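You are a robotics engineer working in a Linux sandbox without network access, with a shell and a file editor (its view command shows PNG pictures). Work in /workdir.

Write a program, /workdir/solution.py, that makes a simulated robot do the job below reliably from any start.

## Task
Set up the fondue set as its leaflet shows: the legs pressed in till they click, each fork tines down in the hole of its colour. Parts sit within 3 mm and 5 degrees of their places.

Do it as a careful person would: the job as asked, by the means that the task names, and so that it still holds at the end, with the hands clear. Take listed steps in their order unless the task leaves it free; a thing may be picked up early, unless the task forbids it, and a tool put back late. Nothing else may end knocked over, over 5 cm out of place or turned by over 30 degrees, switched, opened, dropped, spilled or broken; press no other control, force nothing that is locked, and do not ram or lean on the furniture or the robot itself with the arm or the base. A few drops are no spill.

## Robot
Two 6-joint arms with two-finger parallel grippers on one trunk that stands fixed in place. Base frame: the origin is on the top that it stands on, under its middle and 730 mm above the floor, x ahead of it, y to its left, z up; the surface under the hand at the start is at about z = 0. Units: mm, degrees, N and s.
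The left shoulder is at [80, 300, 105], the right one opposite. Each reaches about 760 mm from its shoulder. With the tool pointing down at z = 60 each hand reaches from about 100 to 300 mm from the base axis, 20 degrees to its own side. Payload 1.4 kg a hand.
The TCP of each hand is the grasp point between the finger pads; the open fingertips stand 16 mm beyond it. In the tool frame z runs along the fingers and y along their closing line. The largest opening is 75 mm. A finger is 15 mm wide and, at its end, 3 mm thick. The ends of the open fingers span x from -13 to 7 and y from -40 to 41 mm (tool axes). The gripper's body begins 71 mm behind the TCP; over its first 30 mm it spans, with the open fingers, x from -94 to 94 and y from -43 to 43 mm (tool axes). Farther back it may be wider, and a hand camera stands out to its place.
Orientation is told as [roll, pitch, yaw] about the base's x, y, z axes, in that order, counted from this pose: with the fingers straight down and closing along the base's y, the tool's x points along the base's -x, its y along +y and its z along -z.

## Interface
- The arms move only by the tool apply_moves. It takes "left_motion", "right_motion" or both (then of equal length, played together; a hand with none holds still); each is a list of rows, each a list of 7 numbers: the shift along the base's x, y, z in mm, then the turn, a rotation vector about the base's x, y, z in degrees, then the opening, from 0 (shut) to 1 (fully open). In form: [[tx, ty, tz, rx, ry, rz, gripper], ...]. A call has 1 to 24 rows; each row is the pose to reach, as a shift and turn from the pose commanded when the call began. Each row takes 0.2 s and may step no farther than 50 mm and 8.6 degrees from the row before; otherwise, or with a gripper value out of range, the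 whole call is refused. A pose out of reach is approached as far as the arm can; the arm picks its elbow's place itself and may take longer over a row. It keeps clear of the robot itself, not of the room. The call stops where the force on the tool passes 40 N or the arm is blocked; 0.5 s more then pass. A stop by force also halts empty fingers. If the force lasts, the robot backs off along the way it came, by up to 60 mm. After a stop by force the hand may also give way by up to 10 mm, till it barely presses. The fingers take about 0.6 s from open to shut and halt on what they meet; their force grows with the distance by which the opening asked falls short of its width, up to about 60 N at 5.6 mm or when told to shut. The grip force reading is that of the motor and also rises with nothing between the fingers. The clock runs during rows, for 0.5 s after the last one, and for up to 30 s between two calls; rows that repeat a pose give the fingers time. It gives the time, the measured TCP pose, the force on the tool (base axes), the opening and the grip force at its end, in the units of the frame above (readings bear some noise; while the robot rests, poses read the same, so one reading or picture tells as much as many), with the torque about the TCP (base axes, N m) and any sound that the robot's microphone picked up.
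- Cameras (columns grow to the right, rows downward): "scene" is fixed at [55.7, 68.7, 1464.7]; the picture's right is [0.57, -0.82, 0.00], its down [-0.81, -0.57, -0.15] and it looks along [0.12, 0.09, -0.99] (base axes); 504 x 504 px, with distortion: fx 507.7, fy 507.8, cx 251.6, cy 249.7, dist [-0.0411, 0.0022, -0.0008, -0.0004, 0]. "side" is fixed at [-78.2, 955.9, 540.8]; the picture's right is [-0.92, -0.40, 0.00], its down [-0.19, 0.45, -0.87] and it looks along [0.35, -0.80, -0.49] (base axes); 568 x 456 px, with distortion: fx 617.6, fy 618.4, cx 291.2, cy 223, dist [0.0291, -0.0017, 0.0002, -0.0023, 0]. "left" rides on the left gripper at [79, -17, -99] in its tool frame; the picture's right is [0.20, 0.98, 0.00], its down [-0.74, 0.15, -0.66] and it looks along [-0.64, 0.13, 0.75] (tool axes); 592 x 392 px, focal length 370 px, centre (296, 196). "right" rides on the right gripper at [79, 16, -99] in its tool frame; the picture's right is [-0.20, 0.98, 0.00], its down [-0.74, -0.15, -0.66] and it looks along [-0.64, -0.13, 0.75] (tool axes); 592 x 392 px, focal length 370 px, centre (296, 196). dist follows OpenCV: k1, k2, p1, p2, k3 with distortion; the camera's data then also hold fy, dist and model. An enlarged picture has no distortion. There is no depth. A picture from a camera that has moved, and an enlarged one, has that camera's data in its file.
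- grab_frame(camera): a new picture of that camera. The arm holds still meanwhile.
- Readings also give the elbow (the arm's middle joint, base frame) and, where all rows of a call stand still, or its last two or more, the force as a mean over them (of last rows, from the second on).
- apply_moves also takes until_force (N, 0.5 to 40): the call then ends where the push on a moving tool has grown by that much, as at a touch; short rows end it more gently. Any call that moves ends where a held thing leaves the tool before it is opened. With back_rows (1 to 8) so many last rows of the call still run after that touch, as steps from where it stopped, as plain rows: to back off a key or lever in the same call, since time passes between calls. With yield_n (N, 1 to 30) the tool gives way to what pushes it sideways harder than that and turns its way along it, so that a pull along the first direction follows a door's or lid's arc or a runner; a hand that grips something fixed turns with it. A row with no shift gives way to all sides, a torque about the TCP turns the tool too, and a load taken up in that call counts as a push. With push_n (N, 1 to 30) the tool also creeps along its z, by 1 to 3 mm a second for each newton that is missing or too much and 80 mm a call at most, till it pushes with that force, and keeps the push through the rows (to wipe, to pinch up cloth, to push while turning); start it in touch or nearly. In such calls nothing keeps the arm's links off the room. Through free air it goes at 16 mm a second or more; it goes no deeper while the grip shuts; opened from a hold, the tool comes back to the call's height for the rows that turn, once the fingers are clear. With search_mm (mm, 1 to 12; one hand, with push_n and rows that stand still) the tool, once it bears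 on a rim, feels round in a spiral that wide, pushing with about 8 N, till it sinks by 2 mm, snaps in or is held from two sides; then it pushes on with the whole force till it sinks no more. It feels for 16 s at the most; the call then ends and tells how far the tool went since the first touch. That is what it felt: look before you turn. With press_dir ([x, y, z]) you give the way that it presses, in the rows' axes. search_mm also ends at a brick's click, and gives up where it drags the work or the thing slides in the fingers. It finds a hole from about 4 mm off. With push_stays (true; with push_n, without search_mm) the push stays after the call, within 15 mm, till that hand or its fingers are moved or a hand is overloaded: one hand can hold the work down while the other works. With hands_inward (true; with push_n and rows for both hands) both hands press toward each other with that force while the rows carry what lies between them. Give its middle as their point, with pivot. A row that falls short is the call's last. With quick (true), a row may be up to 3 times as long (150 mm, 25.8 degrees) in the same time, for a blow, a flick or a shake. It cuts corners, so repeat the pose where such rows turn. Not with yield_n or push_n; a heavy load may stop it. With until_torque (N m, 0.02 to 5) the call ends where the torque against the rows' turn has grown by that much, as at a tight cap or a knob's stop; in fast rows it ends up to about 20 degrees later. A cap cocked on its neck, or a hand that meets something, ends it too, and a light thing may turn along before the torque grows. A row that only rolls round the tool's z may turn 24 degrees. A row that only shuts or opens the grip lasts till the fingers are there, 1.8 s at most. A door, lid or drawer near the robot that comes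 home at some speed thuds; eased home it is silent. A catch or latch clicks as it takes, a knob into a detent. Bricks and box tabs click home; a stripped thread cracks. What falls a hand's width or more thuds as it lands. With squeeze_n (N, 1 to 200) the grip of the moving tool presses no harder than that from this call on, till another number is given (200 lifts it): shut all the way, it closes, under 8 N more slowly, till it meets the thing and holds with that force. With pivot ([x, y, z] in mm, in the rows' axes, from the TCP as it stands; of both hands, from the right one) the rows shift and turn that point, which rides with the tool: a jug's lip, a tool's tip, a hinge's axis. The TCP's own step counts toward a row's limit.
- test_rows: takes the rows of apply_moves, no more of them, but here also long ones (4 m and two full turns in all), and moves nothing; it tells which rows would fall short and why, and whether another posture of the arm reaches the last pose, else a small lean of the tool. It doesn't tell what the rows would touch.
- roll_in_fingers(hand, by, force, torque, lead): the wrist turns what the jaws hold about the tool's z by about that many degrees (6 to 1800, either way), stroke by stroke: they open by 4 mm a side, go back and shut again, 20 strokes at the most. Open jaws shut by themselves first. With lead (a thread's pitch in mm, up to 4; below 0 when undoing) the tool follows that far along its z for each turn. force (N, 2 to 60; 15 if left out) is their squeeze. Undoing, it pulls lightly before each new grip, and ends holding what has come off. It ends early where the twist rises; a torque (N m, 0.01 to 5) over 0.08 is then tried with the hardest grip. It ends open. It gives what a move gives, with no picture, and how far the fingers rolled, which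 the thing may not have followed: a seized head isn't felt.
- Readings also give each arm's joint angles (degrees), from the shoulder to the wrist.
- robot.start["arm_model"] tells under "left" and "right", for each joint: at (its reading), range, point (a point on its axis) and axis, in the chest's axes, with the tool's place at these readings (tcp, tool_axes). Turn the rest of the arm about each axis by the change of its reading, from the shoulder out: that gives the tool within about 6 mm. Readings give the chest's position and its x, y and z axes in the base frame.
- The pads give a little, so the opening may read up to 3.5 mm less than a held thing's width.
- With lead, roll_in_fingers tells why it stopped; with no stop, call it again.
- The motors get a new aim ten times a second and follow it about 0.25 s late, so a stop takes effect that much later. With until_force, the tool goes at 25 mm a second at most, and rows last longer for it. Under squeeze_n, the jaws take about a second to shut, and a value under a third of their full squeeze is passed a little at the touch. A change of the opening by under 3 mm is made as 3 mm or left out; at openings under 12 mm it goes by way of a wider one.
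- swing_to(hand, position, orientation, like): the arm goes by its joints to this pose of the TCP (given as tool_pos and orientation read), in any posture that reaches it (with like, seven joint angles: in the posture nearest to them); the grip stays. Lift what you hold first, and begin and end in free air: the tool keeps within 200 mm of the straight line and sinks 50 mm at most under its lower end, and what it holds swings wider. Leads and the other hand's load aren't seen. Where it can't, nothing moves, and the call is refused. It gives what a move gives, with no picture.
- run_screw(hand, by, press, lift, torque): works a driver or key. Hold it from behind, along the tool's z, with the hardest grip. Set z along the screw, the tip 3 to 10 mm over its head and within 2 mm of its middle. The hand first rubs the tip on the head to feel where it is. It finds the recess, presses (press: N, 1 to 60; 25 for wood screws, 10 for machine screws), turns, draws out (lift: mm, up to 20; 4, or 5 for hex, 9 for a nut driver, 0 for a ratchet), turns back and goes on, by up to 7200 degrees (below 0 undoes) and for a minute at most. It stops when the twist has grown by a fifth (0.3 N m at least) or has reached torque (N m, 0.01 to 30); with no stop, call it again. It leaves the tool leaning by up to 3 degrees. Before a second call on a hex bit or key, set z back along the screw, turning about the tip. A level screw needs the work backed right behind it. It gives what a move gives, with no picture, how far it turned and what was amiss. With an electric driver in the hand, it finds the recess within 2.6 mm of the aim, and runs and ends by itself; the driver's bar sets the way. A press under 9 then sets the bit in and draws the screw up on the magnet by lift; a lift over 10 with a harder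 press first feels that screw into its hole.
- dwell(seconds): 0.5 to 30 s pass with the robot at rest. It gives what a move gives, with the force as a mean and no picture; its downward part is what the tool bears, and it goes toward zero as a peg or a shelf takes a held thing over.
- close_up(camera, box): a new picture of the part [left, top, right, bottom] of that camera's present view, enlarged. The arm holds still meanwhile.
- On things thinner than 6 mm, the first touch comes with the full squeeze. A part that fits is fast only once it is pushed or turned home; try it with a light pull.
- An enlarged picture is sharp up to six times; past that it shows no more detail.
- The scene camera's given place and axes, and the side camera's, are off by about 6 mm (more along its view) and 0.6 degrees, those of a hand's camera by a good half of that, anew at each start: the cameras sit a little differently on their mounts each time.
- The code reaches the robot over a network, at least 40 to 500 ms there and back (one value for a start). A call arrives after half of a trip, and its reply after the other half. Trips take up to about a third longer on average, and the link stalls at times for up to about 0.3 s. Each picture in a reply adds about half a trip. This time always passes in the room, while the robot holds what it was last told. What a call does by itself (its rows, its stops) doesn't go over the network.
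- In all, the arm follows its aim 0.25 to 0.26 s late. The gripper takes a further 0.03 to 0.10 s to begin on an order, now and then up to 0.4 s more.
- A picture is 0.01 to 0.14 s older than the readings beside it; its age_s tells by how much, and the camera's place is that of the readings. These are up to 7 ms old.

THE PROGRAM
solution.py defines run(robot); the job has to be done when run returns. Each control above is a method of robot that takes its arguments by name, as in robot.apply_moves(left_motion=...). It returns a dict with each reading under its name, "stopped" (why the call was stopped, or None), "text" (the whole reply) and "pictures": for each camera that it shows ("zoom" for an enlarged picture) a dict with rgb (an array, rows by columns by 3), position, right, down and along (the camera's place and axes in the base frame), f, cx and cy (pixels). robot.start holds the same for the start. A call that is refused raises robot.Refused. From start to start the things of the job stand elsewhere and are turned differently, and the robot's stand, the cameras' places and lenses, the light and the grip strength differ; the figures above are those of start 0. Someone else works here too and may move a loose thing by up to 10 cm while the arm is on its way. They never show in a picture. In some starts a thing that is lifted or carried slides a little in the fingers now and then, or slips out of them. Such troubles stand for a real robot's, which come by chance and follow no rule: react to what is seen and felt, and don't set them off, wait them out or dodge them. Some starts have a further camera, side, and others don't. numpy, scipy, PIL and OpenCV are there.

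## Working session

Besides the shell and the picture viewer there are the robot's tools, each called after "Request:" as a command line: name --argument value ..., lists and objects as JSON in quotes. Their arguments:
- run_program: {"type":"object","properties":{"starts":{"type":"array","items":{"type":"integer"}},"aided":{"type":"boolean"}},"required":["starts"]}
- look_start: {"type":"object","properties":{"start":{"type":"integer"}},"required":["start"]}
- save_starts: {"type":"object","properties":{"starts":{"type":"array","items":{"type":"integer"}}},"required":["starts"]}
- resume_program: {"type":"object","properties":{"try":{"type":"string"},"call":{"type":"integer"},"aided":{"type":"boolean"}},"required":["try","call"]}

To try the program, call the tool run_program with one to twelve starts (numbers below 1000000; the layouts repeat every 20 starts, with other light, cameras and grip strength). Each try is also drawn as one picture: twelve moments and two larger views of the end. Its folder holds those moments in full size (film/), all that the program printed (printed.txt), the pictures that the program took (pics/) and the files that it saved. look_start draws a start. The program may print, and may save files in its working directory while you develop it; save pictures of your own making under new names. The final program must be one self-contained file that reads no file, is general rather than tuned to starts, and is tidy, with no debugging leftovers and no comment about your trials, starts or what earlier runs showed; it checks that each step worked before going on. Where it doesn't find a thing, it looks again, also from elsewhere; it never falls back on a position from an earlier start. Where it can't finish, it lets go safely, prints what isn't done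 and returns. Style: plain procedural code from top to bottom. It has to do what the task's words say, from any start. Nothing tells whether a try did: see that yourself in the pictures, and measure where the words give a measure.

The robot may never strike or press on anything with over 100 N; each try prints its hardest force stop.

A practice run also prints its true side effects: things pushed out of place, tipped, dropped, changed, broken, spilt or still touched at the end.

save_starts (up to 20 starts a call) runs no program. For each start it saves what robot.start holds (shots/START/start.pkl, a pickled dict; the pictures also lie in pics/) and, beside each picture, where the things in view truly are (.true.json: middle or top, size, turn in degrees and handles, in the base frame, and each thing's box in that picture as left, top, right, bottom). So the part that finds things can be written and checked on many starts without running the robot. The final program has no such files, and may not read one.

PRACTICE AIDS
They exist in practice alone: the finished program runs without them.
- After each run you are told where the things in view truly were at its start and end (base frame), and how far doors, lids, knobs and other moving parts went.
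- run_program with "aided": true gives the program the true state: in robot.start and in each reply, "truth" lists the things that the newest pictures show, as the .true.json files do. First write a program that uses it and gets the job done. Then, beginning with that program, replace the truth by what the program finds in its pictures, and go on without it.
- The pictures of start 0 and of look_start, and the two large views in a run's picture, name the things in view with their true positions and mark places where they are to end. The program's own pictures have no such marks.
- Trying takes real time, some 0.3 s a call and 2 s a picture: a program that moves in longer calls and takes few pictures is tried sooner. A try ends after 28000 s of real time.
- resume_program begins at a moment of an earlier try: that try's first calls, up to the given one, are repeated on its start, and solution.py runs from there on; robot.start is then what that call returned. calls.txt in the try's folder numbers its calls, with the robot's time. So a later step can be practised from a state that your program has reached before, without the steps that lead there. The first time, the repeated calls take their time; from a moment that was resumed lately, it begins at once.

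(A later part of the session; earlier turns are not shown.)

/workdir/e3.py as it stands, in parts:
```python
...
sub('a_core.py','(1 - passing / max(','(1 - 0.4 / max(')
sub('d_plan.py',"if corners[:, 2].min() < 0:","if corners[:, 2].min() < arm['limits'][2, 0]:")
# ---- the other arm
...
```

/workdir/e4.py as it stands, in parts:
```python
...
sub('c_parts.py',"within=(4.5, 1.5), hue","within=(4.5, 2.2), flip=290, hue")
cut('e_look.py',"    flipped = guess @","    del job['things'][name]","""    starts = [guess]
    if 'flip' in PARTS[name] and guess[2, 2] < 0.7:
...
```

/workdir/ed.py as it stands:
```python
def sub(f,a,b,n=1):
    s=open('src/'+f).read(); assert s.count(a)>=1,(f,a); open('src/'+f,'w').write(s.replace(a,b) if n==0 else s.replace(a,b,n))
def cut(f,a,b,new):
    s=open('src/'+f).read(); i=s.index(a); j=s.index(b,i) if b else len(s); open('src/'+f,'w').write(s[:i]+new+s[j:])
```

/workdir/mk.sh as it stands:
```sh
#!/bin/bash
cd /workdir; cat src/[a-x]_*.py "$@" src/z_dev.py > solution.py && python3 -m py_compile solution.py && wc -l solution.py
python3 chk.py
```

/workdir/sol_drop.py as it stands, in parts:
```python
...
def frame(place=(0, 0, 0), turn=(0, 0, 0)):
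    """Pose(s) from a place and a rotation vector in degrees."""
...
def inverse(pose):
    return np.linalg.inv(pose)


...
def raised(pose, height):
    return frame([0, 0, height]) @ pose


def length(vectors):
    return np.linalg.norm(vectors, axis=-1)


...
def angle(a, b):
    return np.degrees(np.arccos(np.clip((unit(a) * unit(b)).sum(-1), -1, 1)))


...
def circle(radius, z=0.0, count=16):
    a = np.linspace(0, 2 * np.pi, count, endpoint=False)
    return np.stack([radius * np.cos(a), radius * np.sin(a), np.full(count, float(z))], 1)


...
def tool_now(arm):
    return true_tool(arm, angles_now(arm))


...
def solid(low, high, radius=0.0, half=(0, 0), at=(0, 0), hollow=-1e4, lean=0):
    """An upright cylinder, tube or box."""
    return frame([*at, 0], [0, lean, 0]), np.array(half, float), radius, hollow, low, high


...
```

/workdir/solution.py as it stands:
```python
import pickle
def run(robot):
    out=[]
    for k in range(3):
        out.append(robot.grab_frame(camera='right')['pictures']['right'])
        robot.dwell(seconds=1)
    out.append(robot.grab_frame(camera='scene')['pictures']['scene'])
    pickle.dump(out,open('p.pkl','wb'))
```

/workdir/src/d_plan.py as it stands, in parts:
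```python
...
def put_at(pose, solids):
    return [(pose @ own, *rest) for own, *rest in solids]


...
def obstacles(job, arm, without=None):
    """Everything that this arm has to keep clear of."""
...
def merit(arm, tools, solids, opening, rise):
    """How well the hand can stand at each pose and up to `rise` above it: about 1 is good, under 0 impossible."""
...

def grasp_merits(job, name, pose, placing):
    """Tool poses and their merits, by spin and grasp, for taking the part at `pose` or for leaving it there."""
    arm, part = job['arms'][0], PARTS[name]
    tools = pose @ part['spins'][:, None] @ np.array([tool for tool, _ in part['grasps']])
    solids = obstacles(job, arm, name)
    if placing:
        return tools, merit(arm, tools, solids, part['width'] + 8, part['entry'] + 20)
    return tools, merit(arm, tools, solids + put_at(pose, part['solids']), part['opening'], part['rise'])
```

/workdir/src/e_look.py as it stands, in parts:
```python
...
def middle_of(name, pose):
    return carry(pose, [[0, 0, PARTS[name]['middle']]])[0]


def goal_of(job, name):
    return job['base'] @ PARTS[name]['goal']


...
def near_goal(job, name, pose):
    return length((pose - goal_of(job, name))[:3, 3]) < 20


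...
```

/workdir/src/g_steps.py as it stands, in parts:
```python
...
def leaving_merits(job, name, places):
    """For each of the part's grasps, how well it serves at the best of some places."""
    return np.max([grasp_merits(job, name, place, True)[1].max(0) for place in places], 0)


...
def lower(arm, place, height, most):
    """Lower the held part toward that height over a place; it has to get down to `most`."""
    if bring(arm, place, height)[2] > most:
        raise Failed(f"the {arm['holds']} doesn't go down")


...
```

```bash
cd /workdir && cat src/f_find.py src/g_steps.py
```

```text
# ------------------------------------------------------------------ searching the table

def scene_views(robot, arms):
    """Enlarged pictures from the scene camera that together cover the table."""
    camera, views = read_camera(robot.start['pictures']['scene']), []
    hidden = [np.vstack(surface_points([part]) + circle(22, 0, 6)[:, None]) for arm in arms for part in arm_solids(arm)]
    for target in grid((170, 470), (-600, -300, 0, 300, 600), [20]):
        picture = take_picture(robot, 'scene', zoom_box(robot, 'scene', camera, target + grid([-190, 190], [-190, 190], [0])))
        views.append(dict(make_view(picture, read_camera(picture), hidden), target=target, reach=150))
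        views[-1]['id'] = DEV['n']  # dbg
    return views


def table_spots(job, step):
    """Spots where a loose part may lie: on the table, the board or the base's plate."""
    spots, surroundings = grid(np.arange(20, 620, step), np.arange(-750, 750, step), [0]), put_at(job['board'], SURROUNDINGS)
    for top in (surroundings[0], *put_at(job['base'], BASE['solids'][:1])):
        spots[gaps_to([top], spots * [1, 1, 0] + UP * 5) < 0, 2] = top[-1]
    return spots[(gaps_to(surroundings[1:], spots + UP * 30) > 0) & (length(spots - job['arms'][0]['foot']) < 630)]


def resting(thing, rest, yaws):
    """Poses of a thing that leans by rest[0] degrees, with its middle rest[1] over the origin."""
    return frame(UP * rest[1]) @ about('z', np.array(yaws)) @ about('y', -rest[0]) @ frame(-UP * thing['middle'])


def likely_spots(view, spots, thing, height):
    """The spots at which the view could show the thing's middle, in groups that are seen from about the same side."""
    spots = spots[np.abs(spots - view['target'])[:, :2].max(1) <= view['reach']]
    pixels = project(view, spots + UP * height)
    likely = pick_pixels(view['clear'], pixels) > 0
    if 'hue' in thing:
        hues = np.clip(128 + 100 * np.log(view['rgb'] + 25) @ thing['hue'], 0, 255).astype(np.uint8)
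        likely &= pick_pixels(cv2.subtract(hues, cv2.medianBlur(hues, 51)), pixels) > 20
    groups = np.rint((spots[likely] - view['target']) / view['pose'][2, 3] * 3)[:, :2] @ [1, 100]
    return [spots[likely][groups == group] for group in np.unique(groups)]


def sightings(views, spots, thing, rest):
    """The best few places at which the views show something like a thing at rest: the match and pose of each."""
    found, middles, best, step = [], [], [], thing.get('step', 4)
    for view in views:
        for near in likely_spots(view, spots, thing, rest[1]):
            for turn in resting(thing, rest, range(0, 360, 8) if rest[0] == 90 else thing.get('yaws', [0])):
                poses, edges = frame(near) @ turn, visible_edges(view, thing, frame(near.mean(0)) @ turn)
                poses = poses[np.argsort(-best_match(view, edges[::len(edges) // 14 + 1], poses, step))[:100]]
                found += zip(best_match(view, edges, poses, step), poses, [view] * len(poses))
    for _, pose, view in sorted(found, key=lambda entry: -entry[0]):
        middle = carry(pose, [UP * thing['middle']])[0]
        if all(length(middle - other) > 15 for other in middles):
            middles.append(middle)
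            best.append(search_pose([view], thing, pose, [8, 8, 0, 0, 0, 8], frame(middle))[::-1])
        if len(best) == 12:
            break
    return best


def note_parts(job, views, leads, least):
    """Add what the views show to the `leads` for each missing part, and take up the likeliest that matches well enough."""
    eye = views[0]['pose'][:3, 3]
    for name, part in PARTS.items():
        if name in job['things']:
            continue
        known, upset = set_solids(dict(job, stands=[]))[1:], name in job['upset']
        spots, taken = table_spots(job, part.get('step', 4)), known + job['mistakes'].get(name, [])
        spots = spots if upset else spots[spots[:, 2] <= BOARD_TOP]
        likely = [solid(0, 99, at=job['last'][name][:2])] if name in job['last'] else put_at(job['board'], SURROUNDINGS[:1])
        for rest in part['rests'] if upset else [np.add(part['rests'][0], (0, part.get('stand', 0)))]:
            for match, pose in sightings(views, spots[gaps_to(taken, spots + UP * rest[1]) > 11], part, rest):
                middle = middle_of(name, pose)[None]
                doubt = abs(rest[0] - part['rests'][0][0]) + np.clip(gaps_to(likely, middle * [1, 1, 0], 300.0)[0] - 110, 0, 150)
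                if in_sight(known, eye, middle, 3)[0]:
                    leads[name].append((match - doubt / 1000, pose))
        leads[name] = [(value, pose) for value, pose in leads[name] if gaps_to(taken, middle_of(name, pose)[None])[0] > 11
                       and gaps_to(taken, carry(pose, surface_points(part['solids']))).min() > -8]
        value, pose = max(leads[name], key=lambda lead: lead[0], default=(0, None))
        note('leads', name, least, ' '.join('%.2f%s%d' % (m, middle_of(name, p).round(), angle(p[:3, 2], UP)) for m, p in sorted(leads[name], key=lambda l: -l[0])[:3]))  # dbg
        if value > least * (0.9 if 'hue' in part else 1):
            job['things'][name] = pose


def search_by_hand(job, views, leads, names):
    """Look over the table with the hand's camera till these parts are found; first where the `views` are blind."""
    arm, spots = job['arms'][0], table_spots(job, 20) + UP * 20
    azimuth, reach, pitch, yaw = grid(range(-75, 76, 15), (200, 270, 340), (5, 15, 25), (-105, -70, 0, 70, 105)).T
    tools = (frame(arm['foot']) @ about('z', azimuth) @ frame(np.outer(reach, [1, 0, 0]) + UP * 190)
             @ about('y', -pitch) @ tilt(yaw))
    tools = tools[joint_room(arm, motor_angles(arm, tools)) > 3]
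    tools = tools[arm_gaps(arm, motor_angles(arm, tools), obstacles(job, arm), hand_balls(arm, arm['opening'])).min(1) > 35]
    local = carry(inverse(tools @ hand_camera(arm)), spots)
    sees = (np.abs(local[..., :2] / local[..., 2:] - [0, -0.22]) < [0.65, 0.22]).all(-1) & (length(local) < 430) & (local[..., 2] > 0)
    hidden = np.all([pick_pixels(view['clear'], project(view, spots + circle(25, 0, 4)[:, None])) == 0 for view in views], 0)
    unseen = (0.05 + hidden.mean(0)) * np.exp(-gaps_to(put_at(job['board'], SURROUNDINGS[:1]), spots, 300.0) / 120)
    for name in set(names) & set(job['last']):
        unseen = unseen / 5 + (0.25 + hidden.mean(0)) * np.exp(-(length(spots - job['last'][name]) / 130) ** 2)
    for least in np.linspace(0.56, 0.36, 12):
        if all(name in job['things'] for name in names):
            break
        best = (sees @ unseen).argmax()
        if reaches(job, arm, tools[best]):
            note_parts(job, [dict(hand_view(arm), target=spots[sees[best]].mean(0), reach=260)], leads, least)
            unseen[sees[best]] /= 4
        sees[best] = False


def search(job, name, moved):
    """Look for a part that isn't where it was held to be, with the arms out of the way and high over the board.

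    If it is thought to have `moved`, what has changed since the survey and lies near its last place comes first."""
    wary = dict(job, stands=job['stands'] + put_at(job['board'], [solid(0, 72, half=BOARD_HALF + 60, at=BOARD_MIDDLE)]))
    for arm in job['arms']:
        park(wary, arm, 100)
    views, leads = scene_views(job['robot'], job['arms']), {name: [] for name in PARTS}
    if moved:
        views = [dict(view, earlier=earlier) for view, earlier in zip(views, job['views'])]
    else:
        job = dict(job, last={})
    note_parts(job, views, leads, 0.5)
    for arm in job['arms']:
        park(wary, arm, 0)
    search_by_hand(job, views, leads, [name])


def dismiss(job, name, pose):
    """Note that what was taken for a part is something else."""
    job['things'].pop(name, None)
    job['mistakes'].setdefault(name, []).append(solid(0, 200, 12, at=middle_of(name, pose)[:2]))


def locate(job, name):
    """Find out exactly where a part is. Returns whether it was found."""
    for searches in range(10):
        if searches == 5:
            job['mistakes'].pop(name, None)
        if searches > 2:
            job['upset'].add(name)
        if searches:
            search(job, name, moved=searches % 3 != 2)
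        if name not in job['things']:
            continue
        guess = job['things'][name]
        try:
            if inspect(job, name):
                return True
        except Failed:
            if near_goal(job, name, guess):
                raise
            del job['things'][name]
        if searches:
            dismiss(job, name, guess)
        else:
            job['last'][name] = middle_of(name, guess)
    return False


def survey(robot, arms):
    """Find the base and the parts, and calibrate both arms. The arm nearer to the base works, the other one watches."""
    for swing in (100, 50, 0):
        for arm in arms:
            way = [np.linspace(a, b, 25) for a, b in ((angles_now(arm), folded(arm, 0)), (folded(arm, 0), folded(arm, swing)))]
            play(arm, paced(arm, np.vstack(way), 45))
        views = scene_views(robot, arms)
        spots = grid(np.arange(200, 620, 4), np.arange(-600, 600, 4), [0])
        match, base = max(sightings(views, spots, BASE, (0, 0)), key=lambda lead: lead[0])
        note('base at', match, six_of(base))  # dbg
        if match > 0.6:
            break
    else:
        raise Failed("the base can't be found")
    arms.sort(key=lambda arm: length(arm['foot'] - base[:3, 3]))
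    job = dict(robot=robot, arms=arms, base=base, board=base, views=views, things={}, stands=[],
               last={}, upset=set(), mistakes={}, clicked=set())
    leads = {name: [] for name in PARTS}
    note_parts(job, views, leads, 0.58)
    for arm, count in zip(arms[::-1], (3, 8)):
        park(job, arms[1], 0)
        park(job, arm, 0)
        calibrate(job, arm, count)
    search_by_hand(job, views, leads, PARTS)
    job['stands'] = [solid(0, 32, 28, at=pose[:2, 3]) for name, pose in job['things'].items() if PARTS[name]['kind'] == 'leg']
    job['rests'] = [part for name, pose in job['things'].items() if PARTS[name]['kind'] == 'fork'
                    for part in put_at(pose, [solid(0, 178, 25)])]
    return job


# ------------------------------------------------------------------ taking and placing

def levelled(job, name, pose):
    """The pose without a tilt that is too small to be told from none, and not sunk into the board."""
    axis, middle = np.abs(pose[2, :3]).argmax(), frame(UP * PARTS[name]['middle'])
    upright = UP * np.sign(pose[2, axis])
    if angle(pose[:3, axis], upright) < 7.5:
        pose = swung(pose @ middle, axis, upright) @ inverse(middle)
    under = [TABLE, *put_at(job['board'], SURROUNDINGS[:1])]
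    return raised(pose, max(-gaps_to(under, carry(pose, surface_points(PARTS[name]['solids']))).min(), 0))


def leaving_merits(job, name, places):
    """For each of the part's grasps, how well it serves at the best of some places."""
    return np.max([grasp_merits(job, name, place, True)[1].max(0) for place in places], 0)


def choose_grasp(job, name, places):
    """The grasp that serves best both where the part is and at one of `places`, as a tool pose in the part's frame."""
    tools, taking = grasp_merits(job, name, job['things'][name], False)
    leaving = leaving_merits(job, name, places)
    least = np.minimum(taking, leaving)
    value = np.where(least > 0, least + 0.3 * (taking + leaving) - [cost for _, cost in PARTS[name]['grasps']], -9)
    best = np.unravel_index(value.argmax(), value.shape)
    note('grasp', name, [int(b) for b in best], taking[best], leaving[best[1]])  # dbg
    return inverse(job['things'][name]) @ tools[best] if value[best] > -9 else None


def choose_place(job, name, places):
    """Which of `places`, and how turned, the hand reaches best with the part as it holds it."""
    arm, part = job['arms'][0], PARTS[name]
    places = (np.array(places)[:, None] @ part['spins']).reshape(-1, 4, 4)
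    value = merit(arm, raised(places, 2.5) @ inverse(arm['held']), obstacles(job, arm), part['width'] + 8, part['entry'] + 20)
    note('place', name, len(places), value.max(), six_of(places[value.argmax()]))  # dbg
    return places[value.argmax()] if value.max() > 0 else None


def stopovers(job, name, places):
    """Poses on free spots of the board from which one grasp brings the part to one of `places`."""
    part, spots, found = PARTS[name], table_spots(job, 20), []
    spots, leaving = spots[spots[:, 2] == BOARD_TOP], leaving_merits(job, name, places)
    for rest in part['rests']:
        for turn in resting(part, rest, range(0, 360, 20) if rest[0] == 90 else [0]):
            points = carry(frame(spots) @ turn, surface_points(part['solids']))
            inside = -gaps_to(put_at(job['board'], SURROUNDINGS[:1]), points * [1, 1, 0] - UP * 20).max(1)
            room = np.minimum(gaps_to(set_solids(job, name) + job['rests'], points, 45.0).min(1), inside * 2)
            for best in np.argsort(np.abs(length(spots - job['arms'][0]['foot']) - 280) / 8 - room)[:8:3]:
                pose = frame(spots[best]) @ turn
                if room[best] > 15 and np.minimum(grasp_merits(job, name, pose, False)[1], leaving).max() > 0.4:
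                    found.append(pose)
    return found


def shortest_way(job, name, choose, least_stops=0):
    """What `choose` picks for the part's place or else for a stopover on the way there, and the number of stopovers."""
    places = [raised(goal_of(job, name), PARTS[name].get('let_go', 0))]
    if name == 'lid':  # it has to go over the cup and the tin, which have some play
        places[0][:2, 3] += 0.6 * (job['things']['tin'] - goal_of(job, 'tin'))[:2, 3]
    for stops in range(3):
        chosen = choose(job, name, places) if places and stops >= least_stops else None
        if chosen is not None:
            return chosen, stops
        places = places and stopovers(job, name, places)
    raise Failed(f'there is no way to bring the {name} to its place')


def close_in(job, name, grasp):
    """Bring the open fingers round a part, checking on the way that it is still there."""
    arm, part = job['arms'][0], PARTS[name]
    arm['opening'] = part['opening']
    travel(job, arm, above(arm, job['things'][name] @ grasp, part['rise'] + 15))
    for height in (part['rise'] - 15, 0):
        pose = part_in(job, [hand_view(arm)], name, job['things'][name], [6, 6, 4, 0.4, 0.4, 0.5])
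        if pose is None:
            raise Failed(f'the {name} is no longer where it was')
        job['things'][name] = pose
        rebase(arm)
        if not height and length((tool_now(arm) - pose @ grasp)[:2, 3]) > 3:
            glide(arm, raised(pose @ grasp, part['rise'] - 15), 8)
            rebase(arm)
        glide(arm, raised(pose @ grasp, height), 8)
    if length((tool_now(arm) - pose @ grasp)[:3, 3]) > (7.5 if part['kind'] == 'fork' else 4.5):
        raise Failed(f"the fingers don't get round the {name}")
    if held_up(arm) > 3 and part['kind'] == 'fork':
        glide(arm, raised(tool_now(arm), 1), 8)


def take(job, name, grasp):
    arm, part = job['arms'][0], PARTS[name]
    close_in(job, name, grasp)
    job['upset'].add(name)
    if abs(set_opening(arm, 0) + 1.5 - part['width']) > 3.5:
        raise Failed(f"the fingers didn't shut on the {name}")
    held = inverse(tool_now(arm)) @ job['things'].pop(name)
    held = frame([0, -(held @ grasp)[1, 3], 0]) @ held
    arm.update(holds=name, slid=False, held=held, seen=held)
    glide(arm, above(arm, tool_aim(arm), part['rise']), 10)
    rebase(arm)
    arm['lifted'] = tool_now(arm)
    check_grip(job, arm, fresh=True)


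def turned_like(name, goal, pose):
    """The place `goal`, turned about its own axis as near to `pose` as the part's symmetry allows."""
    turn = heading((inverse(goal) @ pose)[:2, 0])
    return goal @ about('z', turn if PARTS[name]['spins'] is ROUND else 180 * round(turn / 180))


def bring(arm, place, height):
    """Move the held part straight to that height over a place. Returns how it then stands to the place."""
    glide(arm, raised(place, height) @ inverse(arm['held']), 5)
    note('bring', height, six_of(inverse(place) @ tool_now(arm) @ arm['held']))  # dbg
    return six_of(frame(-place[:3, 3]) @ tool_now(arm) @ arm['held'] @ inverse(place) @ frame(place[:3, 3]))


def lower(arm, place, height, most):
    """Lower the held part toward that height over a place; it has to get down to `most`."""
    if bring(arm, place, height)[2] > most:
        raise Failed(f"the {arm['holds']} doesn't go down")


def settle(arm, place, height):
    """Bring the held part to that height over a place, making up for what the arm falls short."""
    for _ in range(5):
        rebase(arm)
        off = bring(arm, place, height)
        if length(off[:2]) < 0.7 and length(off[3:]) < 1 or off[2] > height + 5:
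            break


def aim(job, place):
    """Bring the held part right over its place in the set. Returns that place as this arm has to go for it."""
    arm = job['arms'][0]
    name, entry = arm['holds'], PARTS[arm['holds']]['entry']
    bring(arm, place, entry + 8)
    view = hand_view(arm) if PARTS[name]['kind'] == 'leg' else check_grip(job, arm)
    corrected = name != 'pot' and angle(view['tool'][:3, 2], -UP) < 48 and anchored(job, view, 1)
    watched = (arm['slid'] or not corrected) and watch_grip(job)
    if corrected and not watched:
        place = view['pose'] @ inverse(corrected['pose']) @ place
    place = turned_like(name, place, tool_now(arm) @ arm['held'])
    settle(arm, place, entry + 3)
    return place


def press(job, name, tool):
    """Push a leg down, harder step by step, till it clicks."""
    arm = job['arms'][0]
    for depth in range(6, 31, 4):
        glide(arm, raised(tool, -depth), 5)
        if arm['clicked'] or held_up(arm) > 11:
            break
    if not arm['clicked']:
        raise Failed(f"the {name} doesn't click")
    job['clicked'].add(name)


def draw_back(arm, opening):
    """Stop pressing, open the fingers and draw them off the part."""
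    if held_up(arm) > 4:
        glide(arm, raised(tool_now(arm), -1.5), 6)
    arm['holds'] = None
    set_opening(arm, opening)
    tool = tool_aim(arm)
    glide(arm, frame(-tool[:3, 2] * 42) @ tool if angle(tool[:3, 2], -UP) > 48 else above(arm, tool, 42), 10)
    rebase(arm)


def let_go(job):
    arm = job['arms'][0]
    name = arm['holds']
    job['things'][name] = tool_now(arm) @ arm['held']
    side(job, job['things'][name][:3, 3] + [0, 0, PARTS[name]['entry']])  # dbg
    draw_back(arm, PARTS[name]['width'] + (22 if name == 'pot' else 10))


def stand_fork(job, place):
    """Set down a fork that hangs in its hole. Let go upright it would topple, so it is left leaning toward the hand,
    with its tines at the hole's far side, and then nudged up a little farther each time till it is seen to stay."""
    arm, helper = job['arms']
    name, tool = arm['holds'], place @ inverse(arm['held'])
    way = np.sign(tool[:3, 2] @ place[:3, 0])
    fingertip = carry(inverse(arm['seen']), [[FINGER[-1, 1], 0, 16], [FINGER[-1, 2], 0, 16]])
    fingertip = fingertip[np.argmax(way * fingertip[:, 0])]
    leaning = place @ frame([way * HOLE_PLAY, 0, 0], [0, -way * 3, 0])
    lower(arm, place, 32, 38)
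    lower(arm, place, 12, 18)
    settle(arm, leaning, 6)
    lower(arm, leaning, -1.5, 3.5)
    let_go(job)
    set_opening(arm, 0)
    back = frame(place[:3, :3] @ ([-way * 32, 0, 166] - fingertip)) @ tool
    glide(arm, back, 8)
    tools, shown = set_viewpoints(job, helper, name, leaning)
    sights = unit((tools @ hand_camera(helper) - place)[:, :3, 3])
    travel(job, helper, tools[np.abs(sights @ place[:3, 0]).argmin()])
    for push in np.arange(23, 35, 0.6):
        glide(arm, frame(place[:3, 0] * way * push) @ back, 5)
        note('pushed', push, (tool_now(arm) - back)[:3, 3] @ place[:3, :3] * [way, 1, 1])  # dbg
        glide(arm, back, 8)
        view = hand_view(helper, shown)
        pose = part_in(job, [anchored(job, view, 2) or view], name, leaning, [3, 2, 3, 1.5, 6, 3], leaning)
        note('stays?', pose is not None and 90 - angle(pose[:3, 2], way * place[:3, 0]), sights @ place[:3, 0])  # dbg
        if pose is None or angle(pose[:3, 2], way * place[:3, 0]) < 93.5:
            break
    job['things'][name] = place


def leave(job, place, in_set):
    """Put the held part down: in its place in the set, or on a free spot."""
    arm = job['arms'][0]
    name, part = arm['holds'], PARTS[arm['holds']]
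    travel(job, arm, above(arm, place @ inverse(arm['held']), part['entry'] + 22))
    if part['kind'] != 'leg':
        check_grip(job, arm)
    if in_set:
        place = aim(job, place)
        side(job, place[:3, 3] + [0, 0, part['entry']])  # dbg
        rebase(arm)
        arm.update(slid=True, clicked=False)
        lower(arm, place, part['entry'] - 7, part['entry'] - 4.3)
    if in_set and part['kind'] == 'fork':
        stand_fork(job, place)
        return
    if in_set and part['kind'] == 'leg':
        press(job, name, place @ inverse(arm['held']))
    else:
        lower(arm, place, -4 if name == 'pot' else -2, 3.5)
    if in_set and 'let_go' in part:
        settle(arm, place, -1)
    let_go(job)


def press_leg(job, name):
    """Press a leg that stands loose in its socket home, with the fingertips on its shoulder."""
    arm, pose = job['arms'][0], job['things'][name]
    grasp = np.array([tool for tool, _ in grasps([0, 0, 84], (0, 8, -8, 15), range(0, 360, 20))])
    grasp = grasp[merit(arm, pose @ grasp, obstacles(job, arm, name), 16, 40).argmax()]
    close_in(job, name, grasp)
    set_opening(arm, 6)
    arm['clicked'] = False
    press(job, name, raised(tool_aim(arm), -4))
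    draw_back(arm, 20)
```

```bash
cd /workdir && cat src/h_job.py src/z_dev.py; cat drop_hook.txt
```

```text
# ------------------------------------------------------------------ the job

def misfit(job, name):
    """How far the part was last seen from its place, in mm and in degrees."""
    pose, entry = job['things'][name], [[0, 0, PARTS[name].get('judged', PARTS[name]['entry'])]]
    goal = turned_like(name, goal_of(job, name), pose)
    turn = length(six_of(inverse(goal) @ pose)[3:]) if name == 'pot' else angle(pose[:3, 2], goal[:3, 2])
    note('in place?', name, carry(pose, entry)[0] - carry(goal, entry)[0], six_of(inverse(goal) @ pose)[3:])  # dbg
    return length(carry(pose, entry) - carry(goal, entry))[0], turn


def back_off(job):
    """After a step has failed: rise clear of what the hand may touch, keeping hold of a part that is still in it."""
    arm = job['arms'][0]
    park(job, job['arms'][1], 0)
    if not arm['holds'] and arm['opening'] < 12:
        set_opening(arm, min(width_now(arm) + 14, 75))
    points = np.vstack([carry(tool_now(arm), hand_balls(arm, arm['opening'])[:, :3])]
                       + [surface_points([part]) for part in load_solids(arm)])
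    if gaps_to([TABLE, *set_solids(job)], points).min() < 40:
        glide(arm, above(arm, tool_now(arm), 55), 10)
    rebase(arm)
    if arm['holds'] and PARTS[arm['holds']]['kind'] == 'leg':
        travel(job, arm, arm['lifted'])  # a dark leg can't be made out against the dark base
        check_grip(job, arm)


def set_in(job, name):
    """Bring one part to its place, and look that it is there."""
    arm, kind, failed, troubles, misses, looks = job['arms'][0], PARTS[name]['kind'], False, [], 0, 0
    for _ in range(16):
        try:
            if failed:
                failed = False
                back_off(job)
            if name in job['clicked']:
                job['things'][name] = goal_of(job, name)
                return
            if not arm['holds']:
                if not locate(job, name):
                    break
                off, turn = misfit(job, name)
                most_off, most_turn = PARTS[name].get('within', (3, 5))
                looks += off < 8
                if kind == 'leg' and off < 8 and turn < 15:
                    press_leg(job, name)
                    continue
                if off < most_off and turn < most_turn or looks > 3 and off < most_off + 1.5 and turn < 4.6:
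                    return
                if kind == 'fork' and looks > 5 and off < 8:
                    print(f'The {name} is in its hole, but leans by {turn:.0f} degrees.')
                    return
                job['things'][name] = levelled(job, name, job['things'][name])
                take(job, name, shortest_way(job, name, choose_grasp)[0])
                misses = 0
            misses += 1
            place, stops = shortest_way(job, name, choose_place, least_stops=int(misses % 4 == 0))
            leave(job, place, in_set=stops == 0)
        except Failed as why:
            print(f'{name}: {why}')
            note('FAILED', name, why)  # dbg
            failed, troubles = True, [*troubles, str(why)]
            if troubles[-3:] == [str(why)] * 3 and name in job['things'] and not near_goal(job, name, job['things'][name]):
                dismiss(job, name, job['things'][name])
                troubles = []
            if arm['lost']:
                job['last'][name], arm['lost'] = tool_now(arm)[:3, 3], False
    raise Failed(f"the {name} couldn't be set in its place")


def clear_hands(job):
    """Put down what the hand still holds, and draw both arms in."""
    arm = job['arms'][0]
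    if arm['holds']:
        back_off(job)
        leave(job, shortest_way(job, arm['holds'], choose_place, least_stops=1)[0], in_set=False)
    for arm in job['arms'][::-1]:
        park(job, arm, 0)


def run(robot):
    job, left = None, list(PARTS)
    try:
        job = survey(robot, [describe_arm(robot, hand) for hand in ('left', 'right')])
        DEV['job'] = job  # dbg
        for name in PARTS:
            set_in(job, name)
            left.remove(name)
            print('ok', name, DEV['n'], job['arms'][0]['reply']['clock'], end='; ')  # dbg
    except Failed as why:
        print(f'Stopped: {why}. Not done: {", ".join(left)}.')
    try:
        if job:
            clear_hands(job)
    except Failed as why:
        print(f"The hands couldn't be drawn clear: {why}.")
    if not left:
        print('The fondue set is set up.')


# ---- development harness
import pickle as _pickle, traceback as _tb
np.set_printoptions(precision=2, suppress=True, linewidth=200)
DEV = {'log': [], 'notes': [], 'marks': [], 'n': 0}
def note(*a):
    s = ' '.join(('%.2f' % x) if isinstance(x, (float, np.floating)) else str(x) for x in a)
    DEV['notes'].append('[%d] %s' % (DEV['n'], s))
    if DEV.get('echo'): print(DEV['notes'][-1])
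def extra(reply):
    return ' | '.join(l for l in reply['text'].split('\n') if not l.startswith(('left_', 'right_', 'chest', 'clock', 'left joints', 'right joints', 'truth')))[:400]
def mark(name, data):
    DEV['marks'].append((DEV['n'], name, data))
class Spy:
    def __init__(s, robot):
        s.robot, s.start, s.Refused = robot, robot.start, robot.Refused
        s.keep('start', {}, robot.start)
    def keep(s, name, kw, r):
        r = dict(r)
        r['pictures'] = {c: {k: (cv2.imencode('.png', v[:, :, ::-1])[1] if k == 'rgb' else v) for k, v in p.items()} for c, p in r.get('pictures', {}).items()}
        r['kw'] = kw
        DEV['log'].append((name, r))
    def __getattr__(s, name):
        def call(**kw):
            r = getattr(s.robot, name)(**kw)
            DEV['n'] += 1
            s.keep(name, kw, r)
            if 'truth' in r: DEV['truth'] = r['truth']
            return r
        return call
_run = run
def run(robot):
    try:
        _run(Spy(robot))
    except Exception:
        t = _tb.format_exc(); print(t[-900:]); note(t)
    if not DEV.get('replay'):
        _pickle.dump(DEV['log'], open('log.pkl', 'wb'))
        _pickle.dump(DEV['marks'], open('marks.pkl', 'wb'))
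        open('notes.txt', 'w').write('\n'.join(DEV['notes']) + '\n')
def side(job, place, size=45):
    robot = job['robot']
    if 'side' in robot.start['pictures']:
        take_picture(robot, 'side', zoom_box(robot, 'side', read_camera(robot.start['pictures']['side']), grid([-size, size], [-size, size], [-size, size]) + place))

# ---- practice only: let a held part go in mid-air, to exercise the recovery
SETS = [('cup', 'leg 2', 'red fork'), ('tin', 'ring', 'blue fork'), ('lid', 'leg 1', 'pot'), ('leg 3', 'yellow fork', 'tin')]
def _moves(s, **kw):
    call = Spy.__getattr__(s, 'apply_moves')
    if 'drops' not in DEV:
        rnd = np.random.default_rng(int(abs(s.start['pictures']['scene']['position'][0]) * 10) + SEED)
        DEV['drops'] = {n: int(rnd.integers(3, 26)) for n in SETS[rnd.integers(len(SETS))]}
        print(DEV['drops'])
    arm = DEV['job']['arms'][0] if 'job' in DEV else None
    if arm and arm['holds'] in DEV['drops'] and arm['opening'] == 0 and arm['hand'] + '_motion' in kw:
        key = arm['hand'] + '_motion'; rows = kw[key]
        DEV['drops'][arm['holds']] -= len(rows)
        if DEV['drops'][arm['holds']] < 0:
            r = max(min(len(rows) + DEV['drops'].pop(arm['holds']), 20) - 1, 0)
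            rows = [list(x) for x in rows[:r + 2]]
            for x in rows[r:]: x[6] = min(1, (width_now(arm) + 18) / 75)
            call(**{key: rows + [rows[-1]] * 2})
            return dict(call(**{key: [[0, 0, 0, 0, 0, 0, 0]] * 3}), stopped='practice drop')
    return call(**kw)
Spy.apply_moves = _moves
```

```bash
cd /workdir && cp -r src src_bak7 && python3 - <<'E'
from ed import *
# 1. a part that slips over its place is looked for there first
sub('h_job.py', """                job['last'][name], arm['lost'] = tool_now(arm)[:3, 3], False
""", """                job['last'][name], arm['lost'] = tool_now(arm)[:3, 3], False
                if length((tool_now(arm) @ arm['held'] - goal_of(job, name))[:2, 3]) < 45:
                    job['things'][name] = goal_of(job, name)  # it may have dropped right into its place
""")
# 2. each stopover spot is used once
sub('f_find.py', "job['rests'] = [part for name, pose in job['things'].items() if PARTS[name]['kind'] == 'fork'\n                    for part", "job['shunned'] = [part for name, pose in job['things'].items() if PARTS[name]['kind'] == 'fork'\n                      for part")
sub('g_steps.py', "job['rests']", "job['shunned']")
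sub('g_steps.py', """        lower(arm, place, part['entry'] - 7, part['entry'] - 4.3)
""", """        lower(arm, place, part['entry'] - 7, part['entry'] - 4.3)
    else:
        job['shunned'].append(solid(0, 99, 20, at=middle_of(name, place)[:2]))  # a spot is tried only once
""")
# 3. cocked parts
sub('e_look.py', """    del job['things'][name]
    for spread, share in (([12, 12, 10, lean, lean, turn], 1), ([22, 22, 18, 22, 22, turn * 2], 1.1)):
""", """    rounds = [(starts, [12, 12, 10, lean, lean, turn], 1), (starts, [22, 22, 18, 22, 22, turn * 2], 1.1)]
    if name in job['upset'] and kind in ('cup', 'tin', 'lid'):  # it may lie cocked on an edge
        middle = frame(middle_of(name, guess))
        rounds.append((middle @ frame(turn=circle(35, 0, 6)) @ inverse(middle) @ guess, [18, 18, 14, 15, 15, turn], 1.1))
    del job['things'][name]
    for starts, spread, share in rounds:
""")
# 4. legs go in from above only
cut('d_plan.py', "def grasp_merits(", None, '''def grasp_tools(name, pose):
    """The tool poses for a part at `pose`, by spin and grasp."""
    return pose @ PARTS[name]['spins'][:, None] @ np.array([tool for tool, _ in PARTS[name]['grasps']])


def taking_merits(job, name, pose):
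    """How well each spin and grasp serves for taking the part at `pose`."""
    arm, part = job['arms'][0], PARTS[name]
    solids = obstacles(job, arm, name) + put_at(pose, part['solids'])
    return merit(arm, grasp_tools(name, pose), solids, part['opening'], part['rise'])


def placing_merits(job, name, place, tools):
    """How well each tool pose serves for leaving the part at `place`. A leg is pressed in from above only."""
    arm, part = job['arms'][0], PARTS[name]
    value = merit(arm, tools, obstacles(job, arm, name), part['width'] + 8, part['entry'] + 20)
    pressed = part['kind'] == 'leg' and near_goal(job, name, place)
    return np.where(pressed & (angle(tools[..., :3, 2], -UP) > 40), -1, value)
''')
sub('g_steps.py', "np.max([grasp_merits(job, name, place, True)[1].max(0) for place in places], 0)", "np.max([placing_merits(job, name, place, grasp_tools(name, place)).max(0) for place in places], 0)")
sub('g_steps.py', """    tools, taking = grasp_merits(job, name, job['things'][name], False)
    leaving = leaving_merits(job, name, places)
""", """    taking, leaving = taking_merits(job, name, job['things'][name]), leaving_merits(job, name, places)
""")
sub('g_steps.py', "return inverse(job['things'][name]) @ tools[best] if value[best] > -9 else None", "return grasp_tools(name, np.eye(4))[best] if value[best] > -9 else None")
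sub('g_steps.py', """    arm, part = job['arms'][0], PARTS[name]
    places = (np.array(places)[:, None] @ part['spins']).reshape(-1, 4, 4)
    value = merit(arm, raised(places, 2.5) @ inverse(arm['held']), obstacles(job, arm), part['width'] + 8, part['entry'] + 20)
""", """    places = (np.array(places)[:, None] @ PARTS[name]['spins']).reshape(-1, 4, 4)
    value = placing_merits(job, name, places[0], raised(places, 2.5) @ inverse(job['arms'][0]['held']))
""")
sub('g_steps.py', "np.minimum(grasp_merits(job, name, pose, False)[1], leaving)", "np.minimum(taking_merits(job, name, pose), leaving)")
E
grep -n "grasp_merits" src/*.py; ./mk.sh; cat nt.sh res.py rl.py; ls runs | tail -20
```

```text
1696 solution.py
unused: []
#!/bin/bash
# nt.sh run_start from to [grep -v pattern]
f=$(ls -d runs/$(printf %03d ${1%_*})_start${1#*_})/notes.txt
awk -v a=$2 -v b=$3 '{n=$1; gsub(/[][]/,"",n); if(n+0>=a && n+0<=b && $1 ~ /^\[/) print}' $f | grep -Ev "${4:-route}" | sed 's/  */ /g; s/\[ /[/g; s/ \]/]/g' | cut -c1-${W:-190}
# res.py run: last true offsets of the parts from their places (aided runs)
import sys,glob,pickle,numpy as np
from lay import layout
G={'burner cup':[(0,0,42)],'fuel tin':[(0,0,47)],'burner lid':[(0,0,64)],'stand leg':[(58,0,76),(-29,50.2,76),(-29,-50.2,76)],'pot ring':[(0,0,116)],'fondue pot':[(0,0,146)]}
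for d in sorted(glob.glob('runs/%03d_start*'%int(sys.argv[1]))):
    s=int(d.split('start')[1]);seat=np.r_[np.round(layout(s%20)['board']/10)*10+[60,25],0]
    log=pickle.load(open(d+'/log.pkl','rb'));last={}
    for n,r in log:
        for t in r.get('truth',[]):
            c=np.array(t['centre'])-seat
            if t['name'] in G:
                g=np.array(G[t['name']]);k=np.linalg.norm(g-c,axis=1).argmin()
                if np.linalg.norm(g[k]-c)<15: last[t['name'].split()[1]+str(k if len(g)>1 else '')]=(c-g[k],t['tilt'])
    print(s,seat[:2],' '.join('%s(%d,%d,%d)t%d'%(n,*np.round(v),t) for n,(v,t) in last.items()))
import pickle,cv2,glob,numpy as np,sys
from mont import mont
for _f in sorted(glob.glob('src/[a-x]_*.py')): exec(compile(open(_f).read(),_f,'exec'))
np.set_printoptions(precision=2,suppress=True,linewidth=200)
DEV={'n':0}
def mark(*a):pass
def note(*a):pass
def rundir(r):
    if isinstance(r,str) and r.startswith('runs'): return r
    r=str(r).split('_');return sorted(glob.glob('runs/%03d_start%s'%(int(r[0]),r[1] if len(r)>1 else '*')))[0]
class Run:
    def __init__(s,r):
        s.d=rundir(r);s.log=pickle.load(open(s.d+'/log.pkl','rb'));s.marks=pickle.load(open(s.d+'/marks.pkl','rb'))
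    def pic(s,n,cam=None):
        P=s.log[n][1]['pictures'];p=dict(P[cam] if cam else list(P.values())[0]);p['rgb']=cv2.imdecode(p['rgb'],1)[:,:,::-1].copy();return p
    def im(s,n): return s.pic(n)['rgb'][:,:,::-1].copy()
    def ids(s): return [(i,r['kw'].get('camera')) for i,(n,r) in enumerate(s.log) if i and r['pictures']]
def dots(im,uv,col=(0,255,255),s=1,r=1.0):
    for u in np.reshape(uv,(-1,2)):
        if np.all(np.abs(u)<5000): cv2.circle(im,(int(round(((u[0]+.5)*s-.5)*16)),int(round(((u[1]+.5)*s-.5)*16))),int(16*r),col,-1,cv2.LINE_AA,4)
020_start88
020_start90
020_start91
021_start100
021_start101
021_start102
021_start103
021_start104
021_start105
021_start106
021_start107
022_start104
022_start107
022_start108
022_start109
022_start110
022_start111
022_start112
022_start113
023_start112
```

```bash
cd /workdir && ls runs/023_start112 | head; tail -c 600 runs/023_start112/printed.txt; sed -i "s/^SETS = .*/SETS = [('ring', 'red fork', 'lid'), ('pot', 'blue fork', 'cup'), ('ring', 'yellow fork', 'cup'), ('pot', 'green fork', 'lid'), ('ring', 'pot', 'green fork')]/" drop_hook.txt && ./mk.sh && (cat drop_hook.txt; echo "SEED = 1") >> solution.py
```

```text
calls.txt
film
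film.png
p.pkl
pics
printed.txt
solution.py
1696 solution.py
unused: []
```

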